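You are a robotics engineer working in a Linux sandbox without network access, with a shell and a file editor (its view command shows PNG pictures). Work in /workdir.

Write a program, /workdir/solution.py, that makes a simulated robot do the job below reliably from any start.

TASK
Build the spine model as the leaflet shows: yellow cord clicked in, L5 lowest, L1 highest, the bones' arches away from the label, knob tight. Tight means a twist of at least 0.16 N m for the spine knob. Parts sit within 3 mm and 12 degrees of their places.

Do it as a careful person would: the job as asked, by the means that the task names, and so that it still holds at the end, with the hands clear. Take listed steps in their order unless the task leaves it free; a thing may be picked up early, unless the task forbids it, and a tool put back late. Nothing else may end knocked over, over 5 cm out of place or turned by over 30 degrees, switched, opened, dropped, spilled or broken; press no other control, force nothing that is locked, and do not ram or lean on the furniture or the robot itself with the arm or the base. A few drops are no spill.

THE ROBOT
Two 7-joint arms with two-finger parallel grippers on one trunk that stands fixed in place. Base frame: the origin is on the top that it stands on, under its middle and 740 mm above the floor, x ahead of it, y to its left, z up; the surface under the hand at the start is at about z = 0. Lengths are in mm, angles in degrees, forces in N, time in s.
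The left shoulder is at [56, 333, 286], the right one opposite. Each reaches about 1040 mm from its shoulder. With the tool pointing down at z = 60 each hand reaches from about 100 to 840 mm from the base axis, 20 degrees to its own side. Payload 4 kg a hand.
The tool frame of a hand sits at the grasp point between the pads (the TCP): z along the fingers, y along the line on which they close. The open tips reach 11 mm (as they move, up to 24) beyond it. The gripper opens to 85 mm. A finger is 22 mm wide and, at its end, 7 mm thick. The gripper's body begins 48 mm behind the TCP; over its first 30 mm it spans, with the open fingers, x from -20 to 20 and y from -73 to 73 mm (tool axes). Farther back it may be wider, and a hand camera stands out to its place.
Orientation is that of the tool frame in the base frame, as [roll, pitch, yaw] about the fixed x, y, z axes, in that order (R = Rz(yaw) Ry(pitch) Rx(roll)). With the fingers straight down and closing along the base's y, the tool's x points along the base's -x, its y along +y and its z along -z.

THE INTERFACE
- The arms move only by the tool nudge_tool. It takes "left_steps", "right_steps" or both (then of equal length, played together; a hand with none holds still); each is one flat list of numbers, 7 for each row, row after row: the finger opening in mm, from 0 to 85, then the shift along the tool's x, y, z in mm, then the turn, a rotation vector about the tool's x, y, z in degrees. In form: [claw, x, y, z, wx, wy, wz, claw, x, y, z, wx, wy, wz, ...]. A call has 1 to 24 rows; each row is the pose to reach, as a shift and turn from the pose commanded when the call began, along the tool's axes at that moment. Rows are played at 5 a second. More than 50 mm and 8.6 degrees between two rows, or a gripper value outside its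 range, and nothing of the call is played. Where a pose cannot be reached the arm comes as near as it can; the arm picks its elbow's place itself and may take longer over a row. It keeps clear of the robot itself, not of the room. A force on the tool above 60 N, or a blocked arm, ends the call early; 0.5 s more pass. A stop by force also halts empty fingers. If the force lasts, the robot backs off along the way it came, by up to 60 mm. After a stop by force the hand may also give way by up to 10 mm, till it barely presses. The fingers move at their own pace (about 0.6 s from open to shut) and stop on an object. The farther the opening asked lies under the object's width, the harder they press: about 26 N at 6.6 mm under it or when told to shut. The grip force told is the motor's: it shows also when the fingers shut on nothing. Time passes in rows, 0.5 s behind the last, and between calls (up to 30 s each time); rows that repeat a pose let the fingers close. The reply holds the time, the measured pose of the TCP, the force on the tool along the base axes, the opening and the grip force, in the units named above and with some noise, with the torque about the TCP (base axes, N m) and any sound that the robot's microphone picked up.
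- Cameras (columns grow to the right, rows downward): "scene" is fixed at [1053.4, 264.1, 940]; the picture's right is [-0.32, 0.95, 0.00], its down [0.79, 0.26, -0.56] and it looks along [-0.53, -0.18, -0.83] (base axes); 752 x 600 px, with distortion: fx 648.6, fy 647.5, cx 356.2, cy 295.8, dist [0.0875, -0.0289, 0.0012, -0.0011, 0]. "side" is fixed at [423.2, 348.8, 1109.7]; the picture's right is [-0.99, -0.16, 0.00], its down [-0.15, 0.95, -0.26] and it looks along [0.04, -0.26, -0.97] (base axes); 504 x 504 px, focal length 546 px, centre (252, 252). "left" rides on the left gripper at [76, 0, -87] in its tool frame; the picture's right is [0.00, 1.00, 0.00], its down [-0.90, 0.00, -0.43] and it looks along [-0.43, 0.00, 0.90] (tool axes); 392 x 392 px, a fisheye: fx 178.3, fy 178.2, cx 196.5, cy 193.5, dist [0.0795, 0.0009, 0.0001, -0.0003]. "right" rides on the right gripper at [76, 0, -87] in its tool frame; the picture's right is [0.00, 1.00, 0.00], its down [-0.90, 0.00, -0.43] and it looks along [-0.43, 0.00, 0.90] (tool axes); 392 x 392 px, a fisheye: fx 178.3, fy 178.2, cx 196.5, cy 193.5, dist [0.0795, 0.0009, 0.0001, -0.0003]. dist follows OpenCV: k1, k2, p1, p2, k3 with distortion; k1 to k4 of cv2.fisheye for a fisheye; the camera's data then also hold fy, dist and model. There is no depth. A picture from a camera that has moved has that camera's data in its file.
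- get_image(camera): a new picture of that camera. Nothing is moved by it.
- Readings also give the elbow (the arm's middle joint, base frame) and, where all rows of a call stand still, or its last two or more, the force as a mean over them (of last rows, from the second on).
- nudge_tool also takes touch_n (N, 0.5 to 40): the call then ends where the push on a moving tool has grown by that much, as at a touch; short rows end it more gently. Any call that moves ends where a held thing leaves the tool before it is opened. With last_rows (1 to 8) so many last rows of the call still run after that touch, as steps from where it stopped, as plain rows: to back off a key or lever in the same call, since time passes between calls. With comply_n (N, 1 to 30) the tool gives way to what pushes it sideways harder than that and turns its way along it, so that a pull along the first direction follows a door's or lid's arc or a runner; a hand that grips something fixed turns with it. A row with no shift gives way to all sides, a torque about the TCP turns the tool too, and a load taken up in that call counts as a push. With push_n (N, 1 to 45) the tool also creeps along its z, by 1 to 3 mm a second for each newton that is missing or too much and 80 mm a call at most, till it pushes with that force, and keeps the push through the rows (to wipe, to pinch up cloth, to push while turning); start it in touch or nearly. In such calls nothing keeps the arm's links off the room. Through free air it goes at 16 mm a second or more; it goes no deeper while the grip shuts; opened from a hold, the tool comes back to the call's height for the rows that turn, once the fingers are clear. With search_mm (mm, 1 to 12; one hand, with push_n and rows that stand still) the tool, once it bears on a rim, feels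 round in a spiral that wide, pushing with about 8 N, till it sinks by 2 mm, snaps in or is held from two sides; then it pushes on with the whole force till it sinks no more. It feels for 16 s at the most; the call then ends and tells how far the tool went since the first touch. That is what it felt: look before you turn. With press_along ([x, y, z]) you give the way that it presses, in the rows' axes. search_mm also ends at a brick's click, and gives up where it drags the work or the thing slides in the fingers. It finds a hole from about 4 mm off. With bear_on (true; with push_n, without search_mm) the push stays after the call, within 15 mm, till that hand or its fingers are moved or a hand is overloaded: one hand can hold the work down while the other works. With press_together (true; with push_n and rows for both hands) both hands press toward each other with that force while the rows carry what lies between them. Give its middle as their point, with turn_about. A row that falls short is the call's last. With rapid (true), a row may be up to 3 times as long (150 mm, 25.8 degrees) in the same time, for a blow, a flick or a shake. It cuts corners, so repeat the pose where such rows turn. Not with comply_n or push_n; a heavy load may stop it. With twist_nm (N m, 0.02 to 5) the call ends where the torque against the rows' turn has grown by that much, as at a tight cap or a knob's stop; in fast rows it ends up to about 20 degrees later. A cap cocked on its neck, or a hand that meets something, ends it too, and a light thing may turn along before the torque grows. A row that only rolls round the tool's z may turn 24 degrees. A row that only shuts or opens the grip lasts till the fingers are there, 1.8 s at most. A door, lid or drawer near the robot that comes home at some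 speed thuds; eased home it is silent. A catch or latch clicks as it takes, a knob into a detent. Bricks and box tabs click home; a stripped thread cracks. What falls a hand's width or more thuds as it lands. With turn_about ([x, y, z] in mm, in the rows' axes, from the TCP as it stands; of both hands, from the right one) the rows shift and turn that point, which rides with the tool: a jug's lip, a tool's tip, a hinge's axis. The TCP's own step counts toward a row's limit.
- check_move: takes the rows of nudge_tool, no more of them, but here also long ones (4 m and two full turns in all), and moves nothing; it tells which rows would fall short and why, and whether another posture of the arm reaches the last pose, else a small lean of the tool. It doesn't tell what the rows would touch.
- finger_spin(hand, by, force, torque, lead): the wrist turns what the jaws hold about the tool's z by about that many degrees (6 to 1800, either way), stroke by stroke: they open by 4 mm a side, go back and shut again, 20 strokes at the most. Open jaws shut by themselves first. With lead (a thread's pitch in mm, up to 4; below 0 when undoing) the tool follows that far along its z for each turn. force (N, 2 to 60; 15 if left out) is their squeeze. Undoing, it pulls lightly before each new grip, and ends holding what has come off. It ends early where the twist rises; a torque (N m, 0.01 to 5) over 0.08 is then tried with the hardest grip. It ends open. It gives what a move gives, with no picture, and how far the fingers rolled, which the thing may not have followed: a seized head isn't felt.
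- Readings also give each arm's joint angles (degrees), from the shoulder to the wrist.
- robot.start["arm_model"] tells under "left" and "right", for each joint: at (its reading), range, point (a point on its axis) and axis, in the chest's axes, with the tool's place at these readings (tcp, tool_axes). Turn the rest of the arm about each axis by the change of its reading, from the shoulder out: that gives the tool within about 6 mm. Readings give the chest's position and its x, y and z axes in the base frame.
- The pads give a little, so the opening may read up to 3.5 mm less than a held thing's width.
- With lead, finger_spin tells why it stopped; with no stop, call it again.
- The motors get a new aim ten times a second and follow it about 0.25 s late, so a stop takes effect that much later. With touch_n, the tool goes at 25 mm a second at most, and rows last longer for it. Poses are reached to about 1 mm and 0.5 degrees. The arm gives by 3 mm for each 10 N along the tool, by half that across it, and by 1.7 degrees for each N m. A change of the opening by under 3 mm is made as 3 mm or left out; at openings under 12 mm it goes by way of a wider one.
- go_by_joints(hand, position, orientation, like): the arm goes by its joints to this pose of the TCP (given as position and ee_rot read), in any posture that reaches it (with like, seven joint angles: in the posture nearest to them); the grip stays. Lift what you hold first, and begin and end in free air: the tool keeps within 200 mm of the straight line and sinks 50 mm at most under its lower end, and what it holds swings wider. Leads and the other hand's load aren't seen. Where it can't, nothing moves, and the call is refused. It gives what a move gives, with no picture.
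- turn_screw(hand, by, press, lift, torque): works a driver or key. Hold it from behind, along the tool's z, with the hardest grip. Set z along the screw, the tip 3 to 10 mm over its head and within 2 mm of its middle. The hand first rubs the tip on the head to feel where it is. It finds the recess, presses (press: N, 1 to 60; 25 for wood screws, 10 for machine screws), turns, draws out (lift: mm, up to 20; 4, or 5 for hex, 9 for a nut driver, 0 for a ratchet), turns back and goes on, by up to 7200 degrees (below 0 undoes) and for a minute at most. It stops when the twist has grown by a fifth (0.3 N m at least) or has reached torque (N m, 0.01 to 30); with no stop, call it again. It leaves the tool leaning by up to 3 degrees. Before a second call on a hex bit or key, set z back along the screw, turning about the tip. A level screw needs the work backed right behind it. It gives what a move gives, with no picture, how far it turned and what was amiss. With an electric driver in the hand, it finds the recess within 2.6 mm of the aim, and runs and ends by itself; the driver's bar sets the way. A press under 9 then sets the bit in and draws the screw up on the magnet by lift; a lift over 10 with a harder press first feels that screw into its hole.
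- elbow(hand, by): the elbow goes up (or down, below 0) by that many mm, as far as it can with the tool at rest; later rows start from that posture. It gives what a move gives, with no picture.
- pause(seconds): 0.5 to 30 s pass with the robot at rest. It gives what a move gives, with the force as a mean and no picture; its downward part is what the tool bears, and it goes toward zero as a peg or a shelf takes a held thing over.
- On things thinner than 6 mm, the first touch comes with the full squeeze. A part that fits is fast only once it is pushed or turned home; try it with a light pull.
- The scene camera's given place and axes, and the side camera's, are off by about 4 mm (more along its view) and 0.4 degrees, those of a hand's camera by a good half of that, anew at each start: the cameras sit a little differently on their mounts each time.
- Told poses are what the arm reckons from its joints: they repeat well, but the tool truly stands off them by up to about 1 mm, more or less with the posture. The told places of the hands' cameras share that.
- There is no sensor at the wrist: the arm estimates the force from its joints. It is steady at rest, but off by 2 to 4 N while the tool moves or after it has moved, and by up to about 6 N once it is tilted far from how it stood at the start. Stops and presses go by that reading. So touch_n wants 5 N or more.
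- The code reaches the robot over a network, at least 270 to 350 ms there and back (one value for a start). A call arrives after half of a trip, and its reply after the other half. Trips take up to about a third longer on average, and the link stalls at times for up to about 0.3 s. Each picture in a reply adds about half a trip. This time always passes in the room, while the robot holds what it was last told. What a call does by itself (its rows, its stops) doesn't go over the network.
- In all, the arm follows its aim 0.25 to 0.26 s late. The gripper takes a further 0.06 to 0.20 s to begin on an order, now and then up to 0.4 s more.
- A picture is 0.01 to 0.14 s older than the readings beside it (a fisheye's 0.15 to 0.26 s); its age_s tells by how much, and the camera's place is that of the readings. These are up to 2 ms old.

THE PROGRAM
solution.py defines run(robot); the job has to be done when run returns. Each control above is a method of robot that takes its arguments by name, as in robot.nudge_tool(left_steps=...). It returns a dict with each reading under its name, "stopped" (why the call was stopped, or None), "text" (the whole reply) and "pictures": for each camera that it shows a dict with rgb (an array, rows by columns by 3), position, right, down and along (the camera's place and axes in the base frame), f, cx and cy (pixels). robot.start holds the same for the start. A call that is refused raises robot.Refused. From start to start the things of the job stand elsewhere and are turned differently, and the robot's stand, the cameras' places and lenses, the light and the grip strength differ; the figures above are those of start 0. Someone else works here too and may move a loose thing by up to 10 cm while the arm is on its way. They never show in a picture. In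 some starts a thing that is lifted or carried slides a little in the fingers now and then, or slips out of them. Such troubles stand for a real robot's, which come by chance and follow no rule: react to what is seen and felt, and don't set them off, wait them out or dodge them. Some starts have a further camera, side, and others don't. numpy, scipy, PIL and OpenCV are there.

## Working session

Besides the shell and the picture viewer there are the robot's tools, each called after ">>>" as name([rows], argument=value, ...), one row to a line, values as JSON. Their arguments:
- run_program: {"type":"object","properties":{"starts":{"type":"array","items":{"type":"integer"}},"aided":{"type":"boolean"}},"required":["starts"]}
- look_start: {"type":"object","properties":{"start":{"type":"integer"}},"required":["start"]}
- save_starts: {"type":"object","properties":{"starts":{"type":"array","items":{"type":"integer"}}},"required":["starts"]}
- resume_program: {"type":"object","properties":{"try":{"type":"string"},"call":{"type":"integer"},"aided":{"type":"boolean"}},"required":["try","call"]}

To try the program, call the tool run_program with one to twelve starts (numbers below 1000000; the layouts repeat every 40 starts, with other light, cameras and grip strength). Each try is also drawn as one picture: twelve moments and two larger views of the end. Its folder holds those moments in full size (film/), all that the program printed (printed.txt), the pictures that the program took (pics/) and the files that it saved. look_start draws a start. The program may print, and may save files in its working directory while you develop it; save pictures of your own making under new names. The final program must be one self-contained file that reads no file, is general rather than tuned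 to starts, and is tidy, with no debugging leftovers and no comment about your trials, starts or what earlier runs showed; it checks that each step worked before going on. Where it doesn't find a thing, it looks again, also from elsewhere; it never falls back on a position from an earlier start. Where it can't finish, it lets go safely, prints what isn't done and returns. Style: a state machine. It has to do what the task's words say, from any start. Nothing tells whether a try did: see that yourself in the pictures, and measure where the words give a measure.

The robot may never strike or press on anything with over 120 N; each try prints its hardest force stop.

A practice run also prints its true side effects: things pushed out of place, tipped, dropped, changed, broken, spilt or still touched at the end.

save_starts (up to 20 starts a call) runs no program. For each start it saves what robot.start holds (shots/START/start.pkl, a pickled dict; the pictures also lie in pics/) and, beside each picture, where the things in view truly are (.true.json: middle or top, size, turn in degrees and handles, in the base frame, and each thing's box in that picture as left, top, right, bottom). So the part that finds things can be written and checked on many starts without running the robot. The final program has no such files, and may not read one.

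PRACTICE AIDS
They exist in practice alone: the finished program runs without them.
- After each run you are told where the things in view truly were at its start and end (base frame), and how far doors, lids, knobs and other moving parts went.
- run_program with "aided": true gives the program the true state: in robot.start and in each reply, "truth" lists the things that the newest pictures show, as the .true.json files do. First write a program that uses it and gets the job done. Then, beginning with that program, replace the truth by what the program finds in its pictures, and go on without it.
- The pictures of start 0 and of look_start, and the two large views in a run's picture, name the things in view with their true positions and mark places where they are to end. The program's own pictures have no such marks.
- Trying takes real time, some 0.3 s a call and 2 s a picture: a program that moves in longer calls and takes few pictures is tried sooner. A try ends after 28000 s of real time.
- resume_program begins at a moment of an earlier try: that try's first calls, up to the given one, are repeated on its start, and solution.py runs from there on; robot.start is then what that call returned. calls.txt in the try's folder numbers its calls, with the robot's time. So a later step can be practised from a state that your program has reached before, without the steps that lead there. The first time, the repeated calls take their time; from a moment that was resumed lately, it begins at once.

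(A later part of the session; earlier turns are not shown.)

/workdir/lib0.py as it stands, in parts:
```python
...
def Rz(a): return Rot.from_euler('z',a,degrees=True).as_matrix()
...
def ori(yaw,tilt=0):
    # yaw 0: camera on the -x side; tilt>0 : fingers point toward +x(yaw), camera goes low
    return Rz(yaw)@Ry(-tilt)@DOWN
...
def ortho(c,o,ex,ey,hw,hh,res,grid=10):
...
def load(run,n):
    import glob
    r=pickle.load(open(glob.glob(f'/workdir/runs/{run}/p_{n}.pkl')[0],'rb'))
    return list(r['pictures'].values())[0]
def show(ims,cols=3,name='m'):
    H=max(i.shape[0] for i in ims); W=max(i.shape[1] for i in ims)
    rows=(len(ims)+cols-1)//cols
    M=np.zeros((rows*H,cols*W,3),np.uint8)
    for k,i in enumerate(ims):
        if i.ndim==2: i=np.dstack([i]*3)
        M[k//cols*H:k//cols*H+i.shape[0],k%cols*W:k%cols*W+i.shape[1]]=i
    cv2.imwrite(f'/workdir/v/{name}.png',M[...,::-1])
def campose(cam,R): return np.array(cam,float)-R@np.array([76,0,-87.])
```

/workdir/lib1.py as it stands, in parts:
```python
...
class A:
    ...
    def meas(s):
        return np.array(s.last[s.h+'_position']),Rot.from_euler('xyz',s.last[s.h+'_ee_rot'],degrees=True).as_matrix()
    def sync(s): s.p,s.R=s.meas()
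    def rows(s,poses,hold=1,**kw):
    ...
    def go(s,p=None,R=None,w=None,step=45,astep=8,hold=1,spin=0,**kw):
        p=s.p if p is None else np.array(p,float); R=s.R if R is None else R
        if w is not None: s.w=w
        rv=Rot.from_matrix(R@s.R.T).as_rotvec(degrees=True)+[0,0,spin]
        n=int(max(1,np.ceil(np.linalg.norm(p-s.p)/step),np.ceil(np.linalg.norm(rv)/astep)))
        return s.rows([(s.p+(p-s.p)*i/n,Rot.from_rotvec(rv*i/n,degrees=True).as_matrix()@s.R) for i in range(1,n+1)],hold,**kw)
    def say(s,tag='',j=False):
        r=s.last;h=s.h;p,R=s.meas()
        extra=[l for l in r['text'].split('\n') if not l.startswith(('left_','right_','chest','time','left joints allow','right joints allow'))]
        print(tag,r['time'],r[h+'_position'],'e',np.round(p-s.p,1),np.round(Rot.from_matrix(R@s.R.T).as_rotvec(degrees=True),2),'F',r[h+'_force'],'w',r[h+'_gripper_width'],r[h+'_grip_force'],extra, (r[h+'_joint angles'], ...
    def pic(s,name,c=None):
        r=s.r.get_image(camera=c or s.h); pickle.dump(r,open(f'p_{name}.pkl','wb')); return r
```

```bash
cd /workdir; cat runs/007_start0/printed.txt | cut -c1-500 | head -36
```

```text
park 4.6 [299.9, -479.9, 399.5] e [-0.1  0.1 -0.5] [ 0.1 -0.1 -0.1] F [-1.1, -0.2, -1.0] w 85.3 0.0 [] ([-94.8, 40.0, -120.8, 92.3, 35.2, 107.2, 158.7], [23.1, -594.0, 611.8])
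 6.0 [429.6, 330.2, 350.2] e [-0.4  0.2  0.2] [ 0.  -0.1  0.1] F [0.3, 1.0, -2.4] w 85.3 0.1 [] ([-54.8, 25.9, -82.5, 88.5, 25.8, 88.0, 152.1], [154.0, 482.1, 667.1])
y0 8.5 [450.0, 29.9, 329.9] e [ 0.  -0.1 -0.1] [ 0.1 -0.1  0.1] F [0.6, 1.8, -0.6] w 85.3 0.1 [] ([6.6, 37.1, -62.6, 68.4, 32.6, 92.1, 117.6], [309.0, 310.1, 624.9])
 9.7 [449.5, 30.6, 299.9] e [-0.5  0.6 -0.1] [ 0.1 -0.1  0.1] F [2.1, -0.4, -0.1] w 85.3 0.1 [] 
 11.1 [449.9, 30.3, 290.1] e [-0.1  0.3  0.1] [ 0.1 -0.1  0.1] F [2.0, -1.7, 1.0] w 85.3 0.0 [] 
 12.6 [449.7, 30.4, 280.2] e [-0.3  0.4  0.2] [ 0.1 -0.1  0.1] F [2.6, -0.2, 2.5] w 85.3 0.0 [] 
corr 13.8 [449.6, 30.4, 280.3] e [-0.7  0.8  0.5] [ 0.1 -0.1  0.1] F [2.7, -0.2, 2.6] w 85.3 0.0 [] 
 15.2 [450.3, 30.1, 269.9] e [0.  0.5 0.1] [ 0.1 -0.1  0.1] F [0.8, -0.6, 2.6] w 85.3 0.0 [] 
y-90 20.0 [448.2, 30.5, 329.4] e [-1.8  0.5 -0.6] [-0.32  0.18  9.1 ] F [3.3, -1.2, 0.8] w 85.3 0.1 ['left hand out of reach, approached as far as the arm can: row 12 (row 12: joint 6, 7 at its end (1 is at the shoulder); short by 2.0 mm and 9.0 degrees)'] ([5.7, 62.2, -111.1, 69.0, 68.6, 117.4, 175.6], [429.1, 307.1, 487.1])
 21.2 [448.6, 30.7, 299.8] e [-1.4  0.7 -0.2] [-0.2  -0.02  9.2 ] F [0.7, 0.6, 0.1] w 85.3 0.1 [] 
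 22.7 [448.6, 30.3, 289.4] e [-1.4  0.3 -0.6] [-0.2  -0.02  9.2 ] F [0.7, 2.0, 1.2] w 85.3 0.1 [] 
 24.1 [448.6, 29.9, 278.9] e [-1.4 -0.1 -1.1] [-0.2  -0.02  9.2 ] F [-0.1, 1.0, 0.3] w 85.3 0.1 [] 
corr 25.3 [449.9, 30.6, 280.5] e [-1.5  0.5 -0.6] [-0.2  -0.02  9.2 ] F [0.1, 1.1, -0.5] w 85.3 0.0 [] 
 26.8 [449.9, 30.5, 270.7] e [-1.5  0.4 -0.4] [-0.2  -0.02  9.2 ] F [0.0, 0.5, -0.1] w 85.3 0.2 [] 
y-180 29.2 [448.1, 30.1, 329.5] e [-1.9  0.1 -0.5] [-0.17  0.15 99.2 ] F [2.3, -0.4, -0.8] w 85.3 0.2 ['left hand out of reach, approached as far as the arm can: row 1 (row 1: joint 6, 7 at its end (1 is at the shoulder); short by 1.0 mm and 7.0 degrees)'] ([5.8, 62.0, -110.9, 69.0, 68.5, 117.3, 175.5], [428.1, 307.0, 488.9])
 30.5 [447.3, 30.2, 299.0] e [-2.7  0.2 -1. ] [-0.17  0.15 99.2 ] F [0.7, -0.7, 0.0] w 85.3 0.0 [] 
 31.9 [447.7, 30.3, 288.6] e [-2.3  0.3 -1.4] [-0.17  0.15 99.2 ] F [-1.1, -0.7, -0.1] w 85.3 0.1 [] 
 33.3 [447.9, 30.2, 278.8] e [-2.1  0.2 -1.2] [-0.17  0.15 99.2 ] F [1.6, 0.4, 0.5] w 85.3 0.1 [] 
corr 34.5 [448.0, 32.3, 280.0] e [-4.1  2.5 -1.2] [-0.17  0.15 99.2 ] F [1.4, -0.6, -0.6] w 85.3 0.0 [] 
 36.0 [447.9, 32.2, 270.4] e [-4.2  2.4 -0.8] [-0.17  0.15 99.2 ] F [2.2, -0.9, 1.6] w 85.3 0.0 [] 
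y-270 38.5 [446.7, 29.7, 328.4] e [-3.3 -0.3 -1.6] [ 2.000e-02 -3.000e-01 -1.714e+02] F [0.9, 0.1, 0.0] w 85.3 0.2 ['left hand out of reach, approached as far as the arm can: row 1 (row 1: joint 6, 7 at its end (1 is at the shoulder); short by 1.0 mm and 7.0 degrees)'] ([5.8, 62.2, -111.1, 69.4, 68.5, 117.3, 175.6], [429.0, 307.1, 486.8])
 39.7 [447.1, 30.5, 298.9] e [-2.9  0.5 -1.1] [   0.32   -0.28 -171.4 ] F [1.1, -0.6, 0.1] w 85.3 0.0 [] 
 41.1 [446.9, 30.4, 288.1] e [-3.1  0.4 -1.9] [ 1.700e-01 -2.900e-01 -1.714e+02] F [2.1, 0.7, 1.5] w 85.3 0.0 [] 
 42.6 [447.3, 30.2, 278.2] e [-2.7  0.2 -1.8] [ 1.700e-01 -2.900e-01 -1.714e+02] F [2.8, 0.2, 0.9] w 85.3 0.2 [] 
corr 43.8 [444.4, 29.8, 280.3] e [-8.3  0.  -1.5] [   0.32   -0.28 -171.4 ] F [3.3, 0.7, -1.0] w 85.3 0.0 [] 
 45.2 [444.2, 29.4, 269.8] e [-8.5 -0.4 -2. ] [ 1.700e-01 -2.900e-01 -1.714e+02] F [2.2, 1.0, 1.1] w 85.3 0.0 [] 
[69, 83, 330] 52.6 [634.5, 32.7, 329.6] e [ 5.655e+02 -5.030e+01 -4.000e-01] [   0.48   -0.42 -171.5 ] F [0.8, -0.3, -1.2] w 85.3 0.1 ['left hand out of reach, approached as far as the arm can: row 5 (row 5: joint 4, 6 at its end (1 is at the shoulder); short by 26.0 mm and 0.0 degrees)'] ([27.1, 61.8, -62.6, 1.6, 61.8, 117.0, 142.7], [392.1, 169.9, 489.4])
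[60, -222, 330] 57.1 [60.1, -222.8, 330.0] e [ 0.1 -0.8  0. ] [ 0.01 -0.1   0.  ] F [1.9, -0.2, 0.1] w 85.3 0.0 [] ([65.9, 47.4, -68.8, 53.2, 44.9, 101.0, 56.2], [193.9, 55.0, 575.1])
[161, 200, 330] 60.1 [160.7, 200.2, 329.0] e [-0.3  0.2 -1. ] [-0.21  0.07  0.1 ] F [0.6, -1.0, 0.1] w 85.3 0.0 [] ([-27.1, 43.6, -139.8, 117.4, 27.2, 97.5, 54.0], [307.9, 476.1, 593.9])
[700, 200, 330] 63.9 [692.4, 199.6, 329.4] e [-7.6 -0.4 -0.6] [ 0.08  0.11 -0.1 ] F [-0.5, 1.9, -1.0] w 85.3 0.1 ['left hand out of reach, approached as far as the arm can: row 12 (row 12: joint 4, 6 at its end (1 is at the shoulder); short by 7.0 mm and 0.0 degrees)'] ([10.5, 61.6, -67.9, 3.6, 65.9, 116.7, 157.1], [423.1, 273.1, 491.0])
[300, -240, 330] 68.3 [300.4, -240.8, 330.1] e [ 0.4 -0.8  0.1] [ 0.13 -0.18  0.  ] F [0.6, -0.3, -1.6] w 85.3 0.1 [] ([55.1, 56.0, -67.7, 28.2, 55.2, 109.9, 88.8], [264.9, 51.9, 526.1])
[450, 30, 330] 70.7 [450.2, 31.0, 328.8] e [ 0.2  1.  -1.2] [-0.11  0.08 -0.  ] F [-0.7, -1.0, 1.3] w 85.3 0.1 [] ([2.2, 46.7, -84.0, 69.1, 47.5, 99.6, 98.6], [362.1, 328.9, 578.9])
[69, 83, 20] {'stopped': None, 'text': 'every row is in reach', 'every row is in reach': '', 'pictures': {}}
[51, -222, 20] {'stopped': None, 'text': 'left hand would fall short: row 2 (row 2: the arm would meet the other arm; short by 275.0 mm and 0.0 degrees; no clear posture reaches the last pose from here; it does with the tool turned by [-30.0, -4.0, 0.0] degrees about the base axes)', 'left hand would fall short': 'row 2 (row 2: the arm would meet the other arm; short by 275.0 mm and 0.0 degrees; no clear posture reaches the last pose from here; it does with the tool turned by [-30.0, -4.0, 0.0] 
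[161, 318, 20] {'stopped': None, 'text': "left hand would fall short: row 2 (row 2: the arm would meet the robot's body; short by 246.0 mm and 0.0 degrees; no clear posture reaches the last pose from here; it does with the tool turned by [-4.0, 30.0, 0.0] degrees about the base axes)", 'left hand would fall short': "row 2 (row 2: the arm would meet the robot's body; short by 246.0 mm and 0.0 degrees; no clear posture reaches the last pose from here; it does with the tool turned by [-4.0, 30.0, 0
[900, 0, 20] {'stopped': None, 'text': 'left hand would fall short: row 1, 2 (row 1: joint 4, 6 at its end (1 is at the shoulder); short by 273.0 mm and 0.0 degrees; no clear posture reaches the last pose from here)', 'left hand would fall short': 'row 1, 2 (row 1: joint 4, 6 at its end (1 is at the shoulder); short by 273.0 mm and 0.0 degrees; no clear posture reaches the last pose from here)', 'pictures': {}}
```

View /workdir/runs/007_start0/film.png

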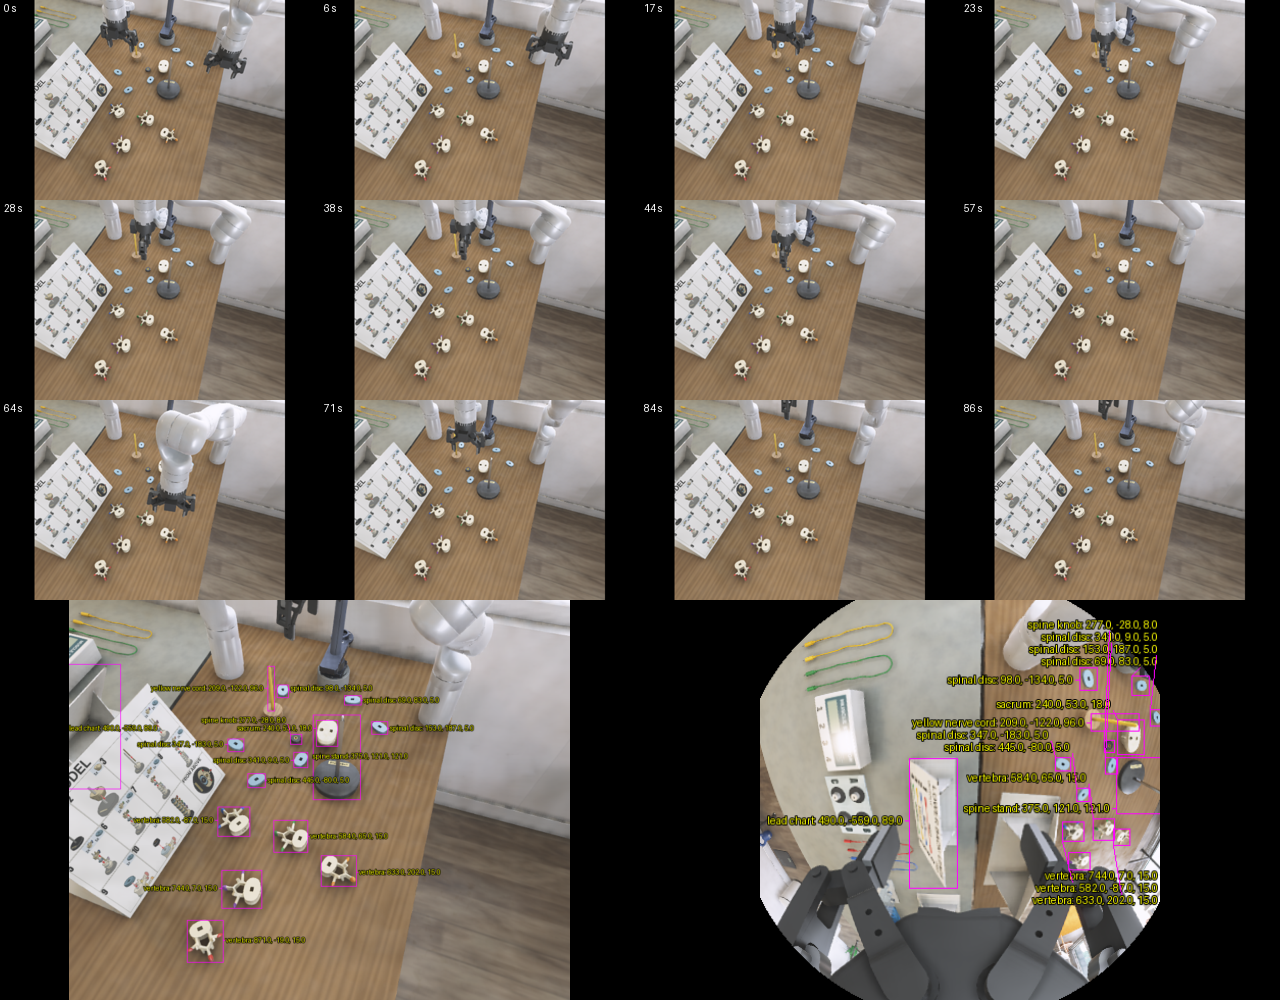

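```bash
cd /workdir; cat >> lib1.py <<'E'
def tr(r,name,near):
    r=r.get_image(camera='scene')
    T=[t for t in r['truth'] if t['name']==name]
    if not T: print('no',name); return
    t=min(T,key=lambda t:np.linalg.norm(np.array(t['centre'])-near))
    print('   truth',name,t['centre'],t['yaw'],t['tilt'],t['foot_top_z']); return t
E
cat > solution.py <<'E'
import sys,os,time
sys.path.insert(0,'/workdir')
from lib1 import *
def run(robot):
    a=A(robot,'left'); b=A(robot,'right')
    b.go([300,-350,400],ori(0)); b.go(R=ori(-90)); R=ori(-90,-80)
    park=campose([300,-280,400],R); near=campose([300,-60,385],R)
    b.go(park,R); b.say('park',1)
    def view(name,w,z=400):
        a.go([300,50,z]); a.go(R=ori(90)); b.go(near); a.pic(name+'_h'); b.pic(name+'_a'); a.say(name)
        a.go(R=ori(180)); b.pic(name+'_b'); a.say(name)
        a.go([300,50,z+50]); b.pic(name+'_c'); a.say(name)
        b.go(park)
    rod=np.array([375,121,0.])
    c=np.array([240,53,0.])
    a.go(c+Z*330,ori(8)); a.go(c+Z*80); a.go(c+Z*32,step=15); a.say('at')
    a.go(w=0,hold=4); a.say('shut'); tr(robot,'sacrum',c)
    a.go(c+Z*50,step=10); tr(robot,'sacrum',c); a.go(c+Z*330); tr(robot,'sacrum',c)
    view('sac',0)
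    q=rod+Rz(-82)@[0,12,0]
    a.go(q+Z*300,ori(98)); a.say('over'); t=tr(robot,'sacrum',rod)
    a.go(q+Z*280); a.go(q+Z*205,step=5,touch_n=6); a.say('on'); tr(robot,'sacrum',rod)
    if a.meas()[0][2]>215: return
    a.go(w=85,hold=5); a.say('open'); a.last=robot.pause(seconds=1); a.say(); tr(robot,'sacrum',rod)
    a.go(q+Z*330)
    # cord
    c=np.array([209,-122,0.])
    b.go(campose([300,-400,400],R))
    a.go(c+Z*330,ori(90),w=40); a.say(); a.go(c+Z*178,step=20); a.go(w=0,hold=4); a.say('shut cord')
    a.go(c+Z*230,step=5); a.say('pulled'); a.go(c+Z*330); tr(robot,'yellow nerve cord',c)
    view('cord',0,z=520)
    a.go(c+Z*330,ori(90))
E
```

```text
(no output)
```

>>> run_program(starts=[0], aided=true)

```text
start 0: the program ran to its end; ended at 90 s after 49 calls; force stops 0; side effects: spine cord is still touched; picture: runs/008_start0/film.png
truly, at the start (base frame, mm): spine stand middle [375.0, 121.0, 121.0], turned -82.0 degrees; sacrum middle [240.0, 53.0, 18.0], turned -172.0 degrees; spinal disc middle [69.0, 83.0, 5.0], turned -74.0 degrees; vertebra middle [744.0, 7.0, 15.0], turned -169.0 degrees; spinal disc middle [98.0, -134.0, 5.0], turned -164.0 degrees; vertebra middle [582.0, -87.0, 15.0], turned 155.0 degrees; spinal disc middle [153.0, 187.0, 5.0], turned 62.0 degrees; vertebra middle [584.0, 65.0, 15.0], turned 180.0 degrees; spinal disc middle [445.0, -80.0, 5.0], turned 148.0 degrees; vertebra middle [633.0, 202.0, 15.0], turned -12.0 degrees; spinal disc middle [347.0, -183.0, 5.0], turned -108.0 degrees; vertebra middle [871.0, -19.0, 15.0], turned -45.0 degrees; spinal disc middle [341.0, 9.0, 5.0], turned -4.0 degrees; yellow nerve cord middle [209.0, -122.0, 96.0], turned -87.0 degrees; spine knob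 middle [277.0, -28.0, 8.0], turned 160.0 degrees; leaflet middle [657.0, -276.0, 133.0], turned 176.0 degrees
truly, at the end (base frame, mm): spine stand middle [375.0, 121.0, 121.0], turned -82.0 degrees; sacrum middle [385.0, 123.0, 38.0], turned -82.0 degrees; spinal disc middle [69.0, 83.0, 5.0], turned -74.0 degrees; vertebra middle [744.0, 7.0, 15.0], turned -169.0 degrees; spinal disc middle [98.0, -134.0, 5.0], turned -164.0 degrees; vertebra middle [582.0, -87.0, 15.0], turned 155.0 degrees; spinal disc middle [153.0, 187.0, 5.0], turned 62.0 degrees; vertebra middle [584.0, 65.0, 15.0], turned 180.0 degrees; spinal disc middle [445.0, -80.0, 5.0], turned 148.0 degrees; vertebra middle [633.0, 202.0, 15.0], turned -12.0 degrees; spinal disc middle [347.0, -183.0, 5.0], turned -108.0 degrees; vertebra middle [871.0, -19.0, 15.0], turned -45.0 degrees; spinal disc middle [341.0, 9.0, 5.0], turned -4.0 degrees; yellow nerve cord middle [209.0, -123.0, 211.0], turned -82.0 degrees; spine knob middle [277.0, -28.0, 8.0], turned 160.0 degrees; cord block middle [209.0, -122.0, 16.0], turned -177.0 degrees
park 9.9 [300.7, -207.8, 309.9] e [ 0.7 -0.3 -0.1] [0.3  0.07 0.09] F [-0.6, 0.5, -1.0] w 85.3 0.0 [] ([-13.1, 30.2, 32.3, 133.3, -51.2, 105.2, 174.5], [267.9, -385.2, 648.0])
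at 16.7 [239.6, 53.7, 32.4] e [-0.4  0.7  0.4] [-0.01  0.1  -0.2 ] F [1.2, -0.7, 2.0] w 85.3 0.0 [] 
shut 18.9 [239.8, 53.6, 32.6] e [-0.2  0.6  0.6] [-0.11  0.09 -0.2 ] F [1.4, -0.7, 2.1] w 55.1 26.2 [] 
   truth sacrum [240.0, 53.0, 18.0] -172.0 0 [0.0, 36.0]
   truth sacrum [240.0, 53.0, 35.0] -172.0 0 [17.0, 53.0]
   truth sacrum [241.0, 53.0, 315.0] -172.0 0 [297.0, 333.0]
sac 29.2 [299.7, 50.2, 400.4] e [-0.3  0.2  0.4] [ 0.2 -0.2 -0.4] F [1.5, -0.2, -2.5] w 55.1 25.5 [] 
sac 35.7 [299.5, 50.4, 400.4] e [-0.5  0.4  0.4] [-0.1  0.1 -0.3] F [2.0, -1.8, -0.6] w 55.1 26.0 [] 
sac 37.6 [299.7, 50.5, 450.4] e [-0.3  0.5  0.4] [-0.1  0.2 -0.3] F [0.3, 0.7, -2.1] w 55.1 25.7 [] 
over 43.4 [386.8, 123.3, 299.6] e [-0.1  0.6 -0.4] [-0.09 -0.11  0.1 ] F [-0.3, -1.1, -1.9] w 55.1 25.3 [] 
   truth sacrum [386.0, 124.0, 285.0] -82.0 0 [267.0, 303.0]
on 49.2 [386.5, 122.5, 205.2] e [-0.4 -0.2  0.2] [-0.08 -0.11  0.2 ] F [0.7, -0.4, -0.2] w 55.1 25.9 [] 
   truth sacrum [386.0, 123.0, 191.0] -82.0 0 [173.0, 209.0]
open 52.2 [386.5, 122.4, 205.4] e [-0.4 -0.3  0.4] [-0.08 -0.11  0.2 ] F [1.1, -0.5, 1.2] w 85.3 0.1 ['heard: thud'] 
 54.0 [386.5, 122.4, 205.4] e [-0.4 -0.3  0.4] [-0.08 -0.11  0.2 ] F [1.1, -0.5, 1.1] w 85.3 0.1 [] 
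   truth sacrum [385.0, 123.0, 38.0] -82.0 0 [20.0, 56.0]
 60.2 [208.2, -121.8, 330.3] e [-0.8  0.2  0.3] [-0.1 -0.   0.1] F [1.1, 1.1, -0.6] w 39.6 0.0 [] 
shut cord 65.1 [208.4, -122.0, 178.4] e [-0.6  0.   0.4] [-0.2 -0.   0.1] F [1.9, 0.2, 0.1] w 8.6 25.8 [] 
pulled 68.3 [209.0, -121.4, 230.5] e [0.  0.6 0.5] [-0.2  0.1  0.1] F [0.6, 0.0, -3.0] w 8.6 25.9 [] 
   truth yellow nerve cord [208.0, -122.0, 248.0] -84.0 0 [158.0, 337.0]
cord 74.2 [299.7, 50.5, 520.2] e [-0.3  0.5  0.2] [-0.1  0.1 -0. ] F [1.2, 0.7, -1.1] w 8.6 26.2 [] 
cord 81.3 [300.1, 50.6, 519.5] e [ 0.1  0.6 -0.5] [ 0.1  0.1 -0.2] F [1.2, 0.3, 0.9] w 8.6 25.9 [] 
cord 84.1 [299.4, 50.6, 535.0] e [ -0.6   0.6 -35. ] [-0.2 -0.4 -0.2] F [1.1, -1.7, -1.6] w 8.6 25.7 ['left hand out of reach, approached as far as the arm can: row 1 (row 1: joint 6 at its end (1 is at the shoulder); short by 10.0 mm and 0.0 degrees)']
```

```bash
cd /workdir; python3 -c "
from lib0 import *
L=lambda n:load('008*',n)
X,Y,Z=np.eye(3)
up=lambda n:cv2.resize(L(n)['rgb'],(600,600),interpolation=cv2.INTER_CUBIC)
show([ortho(L('sac_a'),[300,50,385],X,Z,60,60,.2),ortho(L('sac_b'),[300,50,385],X,Z,60,60,.2),ortho(L('sac_c'),[300,50,435],X,Z,60,60,.2),ortho(L('cord_a'),[300,50,380],X,Z,45,45,.15),ortho(L('cord_a'),[300,50,460],X,Z,90,90,.3),up('cord_h')])
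"
```

```text
(no output)
```

View /workdir/v/m.png

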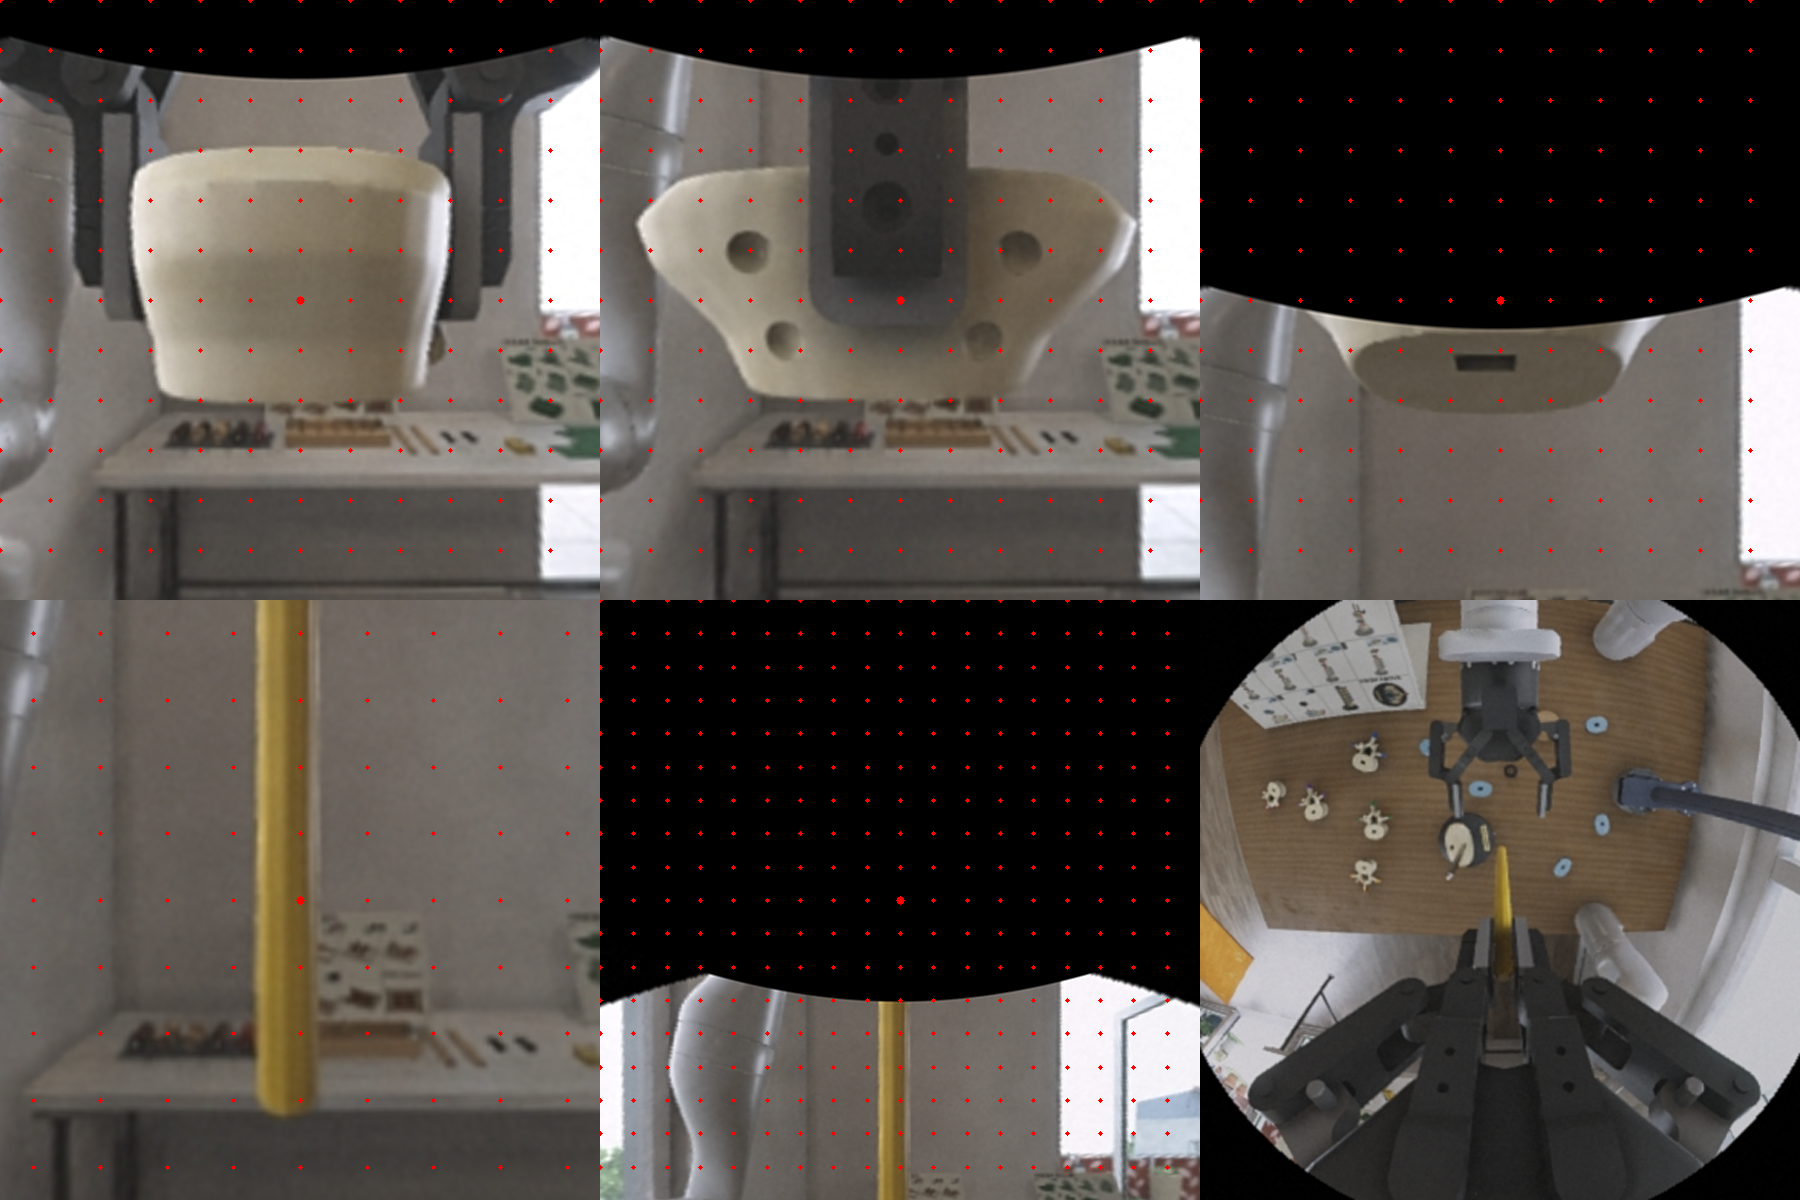

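```bash
cd /workdir; cat > solution.py <<'E'
import sys,os,time
sys.path.insert(0,'/workdir')
from lib1 import *
def run(robot):
    a=A(robot,'left'); b=A(robot,'right')
    b.go([300,-450,400],ori(0))
    rod=np.array([375,121,0.]); SY=-82
    def yaw(): return (np.degrees(np.arctan2(-a.R[1,0],-a.R[0,0]))+60)%360-60
    def to(p,y,**k):
        d=y-yaw(); n=int(max(1,np.ceil(abs(d)/8),np.ceil(np.linalg.norm(p-a.p)/45)))
        y0=yaw(); a.rows([(a.p+(p-a.p)*i/n,ori(y0+d*i/n)) for i in range(1,n+1)])
        if 'reach' in a.last['text']: a.say('SHORT',1); a.sync()
    def put(name,c,y,gz,w,q,y2,zend,tag):
        c=np.array(c+[0.]); to(c+Z*300,y); a.go(c+Z*(gz+40),w=min(85,w+25)); a.pic(tag+'_pre'); a.go(c+Z*gz,step=15)
        a.go(w=0,hold=3); a.say('shut '+tag); a.go(c+Z*300); to(q+Z*300,y2); a.pic(tag+'_h'); tr(robot,name,q+Z*290)
        a.go(q+Z*275); a.go(q+Z*zend,step=5,touch_n=6); a.say('on')
        if a.meas()[0][2]>225 and zend<205: a.pic(tag+'_stuck'); tr(robot,name,q+Z*230); raise SystemExit
        a.go(w=min(85,w+25),hold=4); a.say('open'); a.go(q+Z*300); a.say('up');a.pic(tag+'_after'); tr(robot,name,q+Z*120)
    put('sacrum',[240,53],8,34,60,rod+Rz(SY)@[0,11,0],98,198,'sac')
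    c=np.array([209,-122,0.]); q=rod+Rz(SY)@[0,28,0]
    to(c+Z*300,90); a.go(c+Z*185,w=40,step=20); a.go(w=0,hold=3); a.go(c+Z*230,step=8); a.go(c+Z*330); to(q+Z*330,SY+270); a.pic('cord_h'); tr(robot,'yellow nerve cord',q)
    a.go(q+Z*245); a.pic('cord_h2'); a.go(q+Z*200,step=3,touch_n=8); a.say('cord touch'); tr(robot,'yellow nerve cord',q)
    a.go(a.p-Z*15,step=1,touch_n=25); a.say('cord push'); tr(robot,'yellow nerve cord',q)
    a.go(w=40,hold=3); a.say(); a.go(q+Z*300); tr(robot,'yellow nerve cord',q); a.pic('cord_after')
    D=[([445,-80],148),([341,9],-4),([347,-183],-108),([153,187],62),([98,-134],-164),([69,83],-74)]
    V=[([584,65],180,85),([633,202],-12,85),([582,-87],155,86)]
    for k in range(3):
        c,y=D[k]; put('spinal disc',c,(y+90+20)%180-20,19,49,rod,8,197,f'd{k}')
        c,y,L=V[k]; c=np.array(c)+(Rz(y)@[0,-L/2+17.3,0])[:2]
        put('vertebra',list(c),(y+90+20)%360-20,26,49,rod,8,197,f'v{k}')
E
```

```text
(no output)
```

>>> run_program(starts=[0], aided=true)

```text
start 0: the program ran to its end; ended at 236 s after 126 calls; force stops 0; side effects: spine l4 is still touched; picture: runs/009_start0/film.png
truly, at the start (base frame, mm): spine stand middle [375.0, 121.0, 121.0], turned -82.0 degrees; sacrum middle [240.0, 53.0, 18.0], turned -172.0 degrees; spinal disc middle [69.0, 83.0, 5.0], turned -74.0 degrees; vertebra middle [744.0, 7.0, 15.0], turned -169.0 degrees; spinal disc middle [98.0, -134.0, 5.0], turned -164.0 degrees; vertebra middle [582.0, -87.0, 15.0], turned 155.0 degrees; spinal disc middle [153.0, 187.0, 5.0], turned 62.0 degrees; vertebra middle [584.0, 65.0, 15.0], turned 180.0 degrees; spinal disc middle [445.0, -80.0, 5.0], turned 148.0 degrees; vertebra middle [633.0, 202.0, 15.0],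 turned -12.0 degrees; spinal disc middle [347.0, -183.0, 5.0], turned -108.0 degrees; vertebra middle [871.0, -19.0, 15.0], turned -45.0 degrees; spinal disc middle [341.0, 9.0, 5.0], turned -4.0 degrees; yellow nerve cord middle [209.0, -122.0, 96.0], turned -87.0 degrees; spine knob middle [277.0, -28.0, 8.0], turned 160.0 degrees; leaflet middle [657.0, -276.0, 133.0], turned 176.0 degrees
truly, at the end (base frame, mm): spine stand middle [375.0, 121.0, 121.0], turned -82.0 degrees; sacrum middle [386.0, 122.0, 38.0], turned -83.0 degrees; spinal disc middle [69.0, 83.0, 5.0], turned -74.0 degrees; vertebra middle [744.0, 7.0, 15.0], turned -169.0 degrees; spinal disc middle [98.0, -134.0, 5.0], turned -164.0 degrees; vertebra middle [400.0, 124.0, 222.0], turned -84.0 degrees; spinal disc middle [153.0, 187.0, 5.0], turned 62.0 degrees; vertebra middle [400.0, 123.0, 80.0], turned -84.0 degrees; spinal disc middle [375.0, 121.0, 60.0], turned 95.0 degrees; vertebra middle [400.0, 125.0, 113.0], turned -81.0 degrees; spinal disc middle [374.0, 121.0, 126.0], turned -85.0 degrees; vertebra middle [871.0, -19.0, 15.0], turned -45.0 degrees; spinal disc middle [375.0, 121.0, 93.0], turned -77.0 degrees; yellow nerve cord middle [403.0, 125.0, 134.0], turned 12.0 degrees; spine knob middle [277.0, -28.0, 8.0], turned 160.0 degrees; cord block middle [209.0, -122.0, 16.0], turned -177.0 degrees
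, 196.5] e [-0.9  0.8 -0.5] [-0.01  0.1  -0.  ] F [1.1, 0.2, 0.4] w 49.7 26.0 [] 
open 122.7 [374.2, 121.7, 196.7] e [-0.8  0.7 -0.3] [-0.01  0.1  -0.  ] F [1.1, 0.2, 0.8] w 74.5 0.0 ['heard: thud'] 
up 124.3 [374.4, 122.0, 300.2] e [-0.6  1.   0.2] [-0.01  0.1  -0.  ] F [-0.5, -0.3, -0.6] w 74.5 0.0 [] 
   truth vertebra [400.0, 123.0, 80.0] -84.0 0 [65.0, 95.0]
shut d1 134.6 [339.8, 8.9, 21.2] e [-1.2 -0.1  2.2] [-0.2   0.01  0.2 ] F [-0.4, -0.1, 3.1] w 49.0 25.6 [] 
   truth spinal disc [375.0, 122.0, 282.0] -84.0 0 [277.0, 286.0]
on 146.7 [373.9, 122.1, 196.7] e [-1.1  1.1 -0.3] [ 0.09  0.11 -0.  ] F [1.3, 1.2, 1.6] w 49.0 26.2 [] 
open 148.8 [374.0, 122.1, 196.8] e [-1.   1.1 -0.2] [ 0.09  0.11 -0.  ] F [1.3, 1.2, 1.6] w 74.2 0.1 [] 
up 150.4 [374.2, 122.1, 299.6] e [-0.8  1.1 -0.4] [ 0.09  0.11 -0.  ] F [1.1, -0.7, -1.1] w 74.2 0.0 [] 
   truth spinal disc [375.0, 121.0, 93.0] -77.0 0 [89.0, 98.0]
shut v1 160.7 [626.0, 179.0, 25.2] e [-1.8  1.6 -0.8] [-0.1   0.02  0.  ] F [0.2, 0.8, 0.0] w 46.8 25.9 [] 
   truth vertebra [398.0, 124.0, 289.0] -83.0 0 [274.0, 305.0]
on 172.4 [375.4, 121.8, 197.2] e [0.4 0.8 0.2] [0.08 0.11 0.2 ] F [3.4, 1.5, 1.6] w 46.8 25.4 [] 
open 174.7 [374.1, 121.7, 196.5] e [-0.9  0.7 -0.5] [0.08 0.11 0.2 ] F [1.8, 1.1, 1.3] w 74.9 0.1 [] 
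up 176.3 [374.2, 122.1, 299.8] e [-0.8  1.1 -0.2] [0.1  0.01 0.2 ] F [0.8, 0.7, -1.6] w 74.9 0.0 [] 
   truth vertebra [400.0, 125.0, 113.0] -81.0 0 [98.0, 128.0]
shut d2 186.1 [346.9, -183.1, 21.2] e [-0.1 -0.1  2.2] [-0.06 -0.19  0.2 ] F [0.3, -0.7, 4.8] w 49.0 25.0 [] 
   truth spinal disc [374.0, 122.0, 283.0] -82.0 0 [278.0, 288.0]
on 197.8 [374.4, 121.7, 196.3] e [-0.6  0.7 -0.7] [-0.13  0.18  0.2 ] F [0.1, 0.2, -0.4] w 49.0 25.8 [] 
open 200.0 [374.4, 121.7, 196.3] e [-0.6  0.7 -0.7] [-0.13  0.18  0.2 ] F [0.1, 0.2, -0.1] w 74.9 0.1 [] 
up 201.7 [374.4, 121.9, 299.5] e [-0.6  0.9 -0.5] [-0.13  0.18  0.3 ] F [-0.2, -0.4, -1.8] w 74.9 0.0 [] 
   truth spinal disc [374.0, 121.0, 126.0] -85.0 0 [122.0, 131.0]
shut v2 219.0 [592.0, -62.2, 25.8] e [-0.9  1.5 -0.2] [-0.14  0.18  0.1 ] F [2.0, -0.2, 0.2] w 52.6 25.8 [] 
   truth vertebra [401.0, 124.0, 287.0] -84.0 4 [268.0, 305.0]
on 234.8 [373.6, 121.4, 233.5] e [0. 0. 0.] [0. 0. 0.] F [-1.2, -0.2, -4.7] w 52.6 25.7 ["stopped in row 10 (left hand): the force on the tool changed by as much as was asked; the commanded pose now lies on the row's line, as far along as the tool got"] 
   truth vertebra [400.0, 124.0, 222.0] -84.0 4 [204.0, 240.0]
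```

```bash
cd /workdir; head -24 runs/009_start0/printed.txt | cut -c1-330; python3 -c "
from lib0 import *
L=lambda n:load('009*',n)
up=lambda n:cv2.resize(L(n)['rgb'],(600,600),interpolation=cv2.INTER_CUBIC)
show([up(n) for n in ['cord_h2','v0_h','v1_after','v2_pre','v2_h','v2_stuck']])
"
```

```text
shut sac 13.7 [239.9, 53.8, 34.4] e [-0.1  0.8  0.4] [-0.11  0.09  0.  ] F [0.4, -0.3, -1.1] w 55.1 26.4 [] 
   truth sacrum [385.0, 123.0, 284.0] -82.0 0 [266.0, 302.0]
on 25.8 [385.8, 122.8, 197.7] e [-0.1  0.3 -0.3] [-0.09 -0.11 -0.3 ] F [0.9, -0.7, 0.5] w 55.1 26.1 [] 
open 28.0 [385.8, 122.8, 197.8] e [-0.1  0.3 -0.2] [-0.09 -0.11 -0.3 ] F [0.7, -0.5, 1.7] w 85.3 0.1 ['heard: thud'] 
up 29.7 [385.3, 122.5, 300.1] e [-0.6 -0.   0.1] [-0.09 -0.11 -0.2 ] F [1.3, -0.5, -0.4] w 85.3 0.0 [] 
   truth sacrum [386.0, 123.0, 38.0] -83.0 0 [20.0, 56.0]
   truth yellow nerve cord [403.0, 125.0, 240.0] 11.0 0 [151.0, 330.0]
cord touch 50.7 [403.3, 124.4, 225.0] e [0. 0. 0.] [0. 0. 0.] F [1.5, 0.0, 0.0] w 8.6 25.6 ["stopped in row 10 (left hand): the force on the tool changed by as much as was asked; the commanded pose now lies on the row's line, as far along as the tool got"] 
   truth yellow nerve cord [403.0, 124.0, 135.0] 11.0 0 [45.0, 224.0]
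cord push 55.2 [404.2, 124.4, 220.4] e [ 0.9  0.  10.4] [-0.02 -0.61  0.1 ] F [0.6, 1.6, 21.6] w 8.6 25.7 ['heard: snap'] 
   truth yellow nerve cord [404.0, 124.0, 134.0] 12.0 1 [44.0, 223.0]
 58.2 [404.1, 124.3, 220.5] e [ 0.8 -0.1 10.5] [ 0.17 -0.48  0.1 ] F [0.9, -1.2, -0.2] w 40.3 0.0 [] 
   truth yellow nerve cord [403.0, 125.0, 134.0] 12.0 0 [44.0, 223.0]
shut d0 71.7 [445.0, -79.8, 21.5] e [0.  0.2 2.5] [-0.22  0.02  0.3 ] F [2.8, -1.3, 2.3] w 49.0 26.1 [] 
   truth spinal disc [374.0, 121.0, 283.0] 98.0 0 [278.0, 287.0]
on 83.1 [374.0, 122.1, 196.9] e [-1.   1.1 -0.1] [-0.11  0.08  0.2 ] F [1.4, -0.5, -0.6] w 49.0 25.6 [] 
open 85.3 [374.0, 122.0, 196.9] e [-1.   1.  -0.1] [-0.11  0.08  0.2 ] F [1.0, -0.8, -0.4] w 74.9 0.1 ['heard: thud'] 
up 87.0 [373.8, 121.6, 299.6] e [-1.2  0.6 -0.4] [-0.11  0.08  0.2 ] F [0.8, 0.6, -2.0] w 74.9 0.1 [] 
   truth spinal disc [375.0, 121.0, 61.0] 95.0 0 [56.0, 65.0]
shut v0 102.8 [583.1, 91.3, 25.2] e [-0.9  1.1 -0.8] [-0.1  0.1 -0. ] F [1.8, 0.2, -0.3] w 49.7 25.7 [] 
   truth vertebra [400.0, 125.0, 290.0] -82.0 0 [274.0, 305.0]
on 120.2 [374.1, 121.8, 196.5] e [-0.9  0.8 -0.5] [-0.01  0.1  -0.  ] F [1.1, 0.2, 0.4] w 49.7 26.0 [] 
open 122.7 [374.2, 121.7, 196.7] e [-0.8  0.7 -0.3] [-0.01  0.1  -0.  ] F [1.1, 0.2, 0.8] w 74.5 0.0 ['heard: thud'] 
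up 124.3 [374.4, 122.0, 300.2] e [-0.6  1.   0.2] [-0.01  0.1  -0.  ] F [-0.5, -0.3, -0.6] w 74.5 0.0 [] 
```

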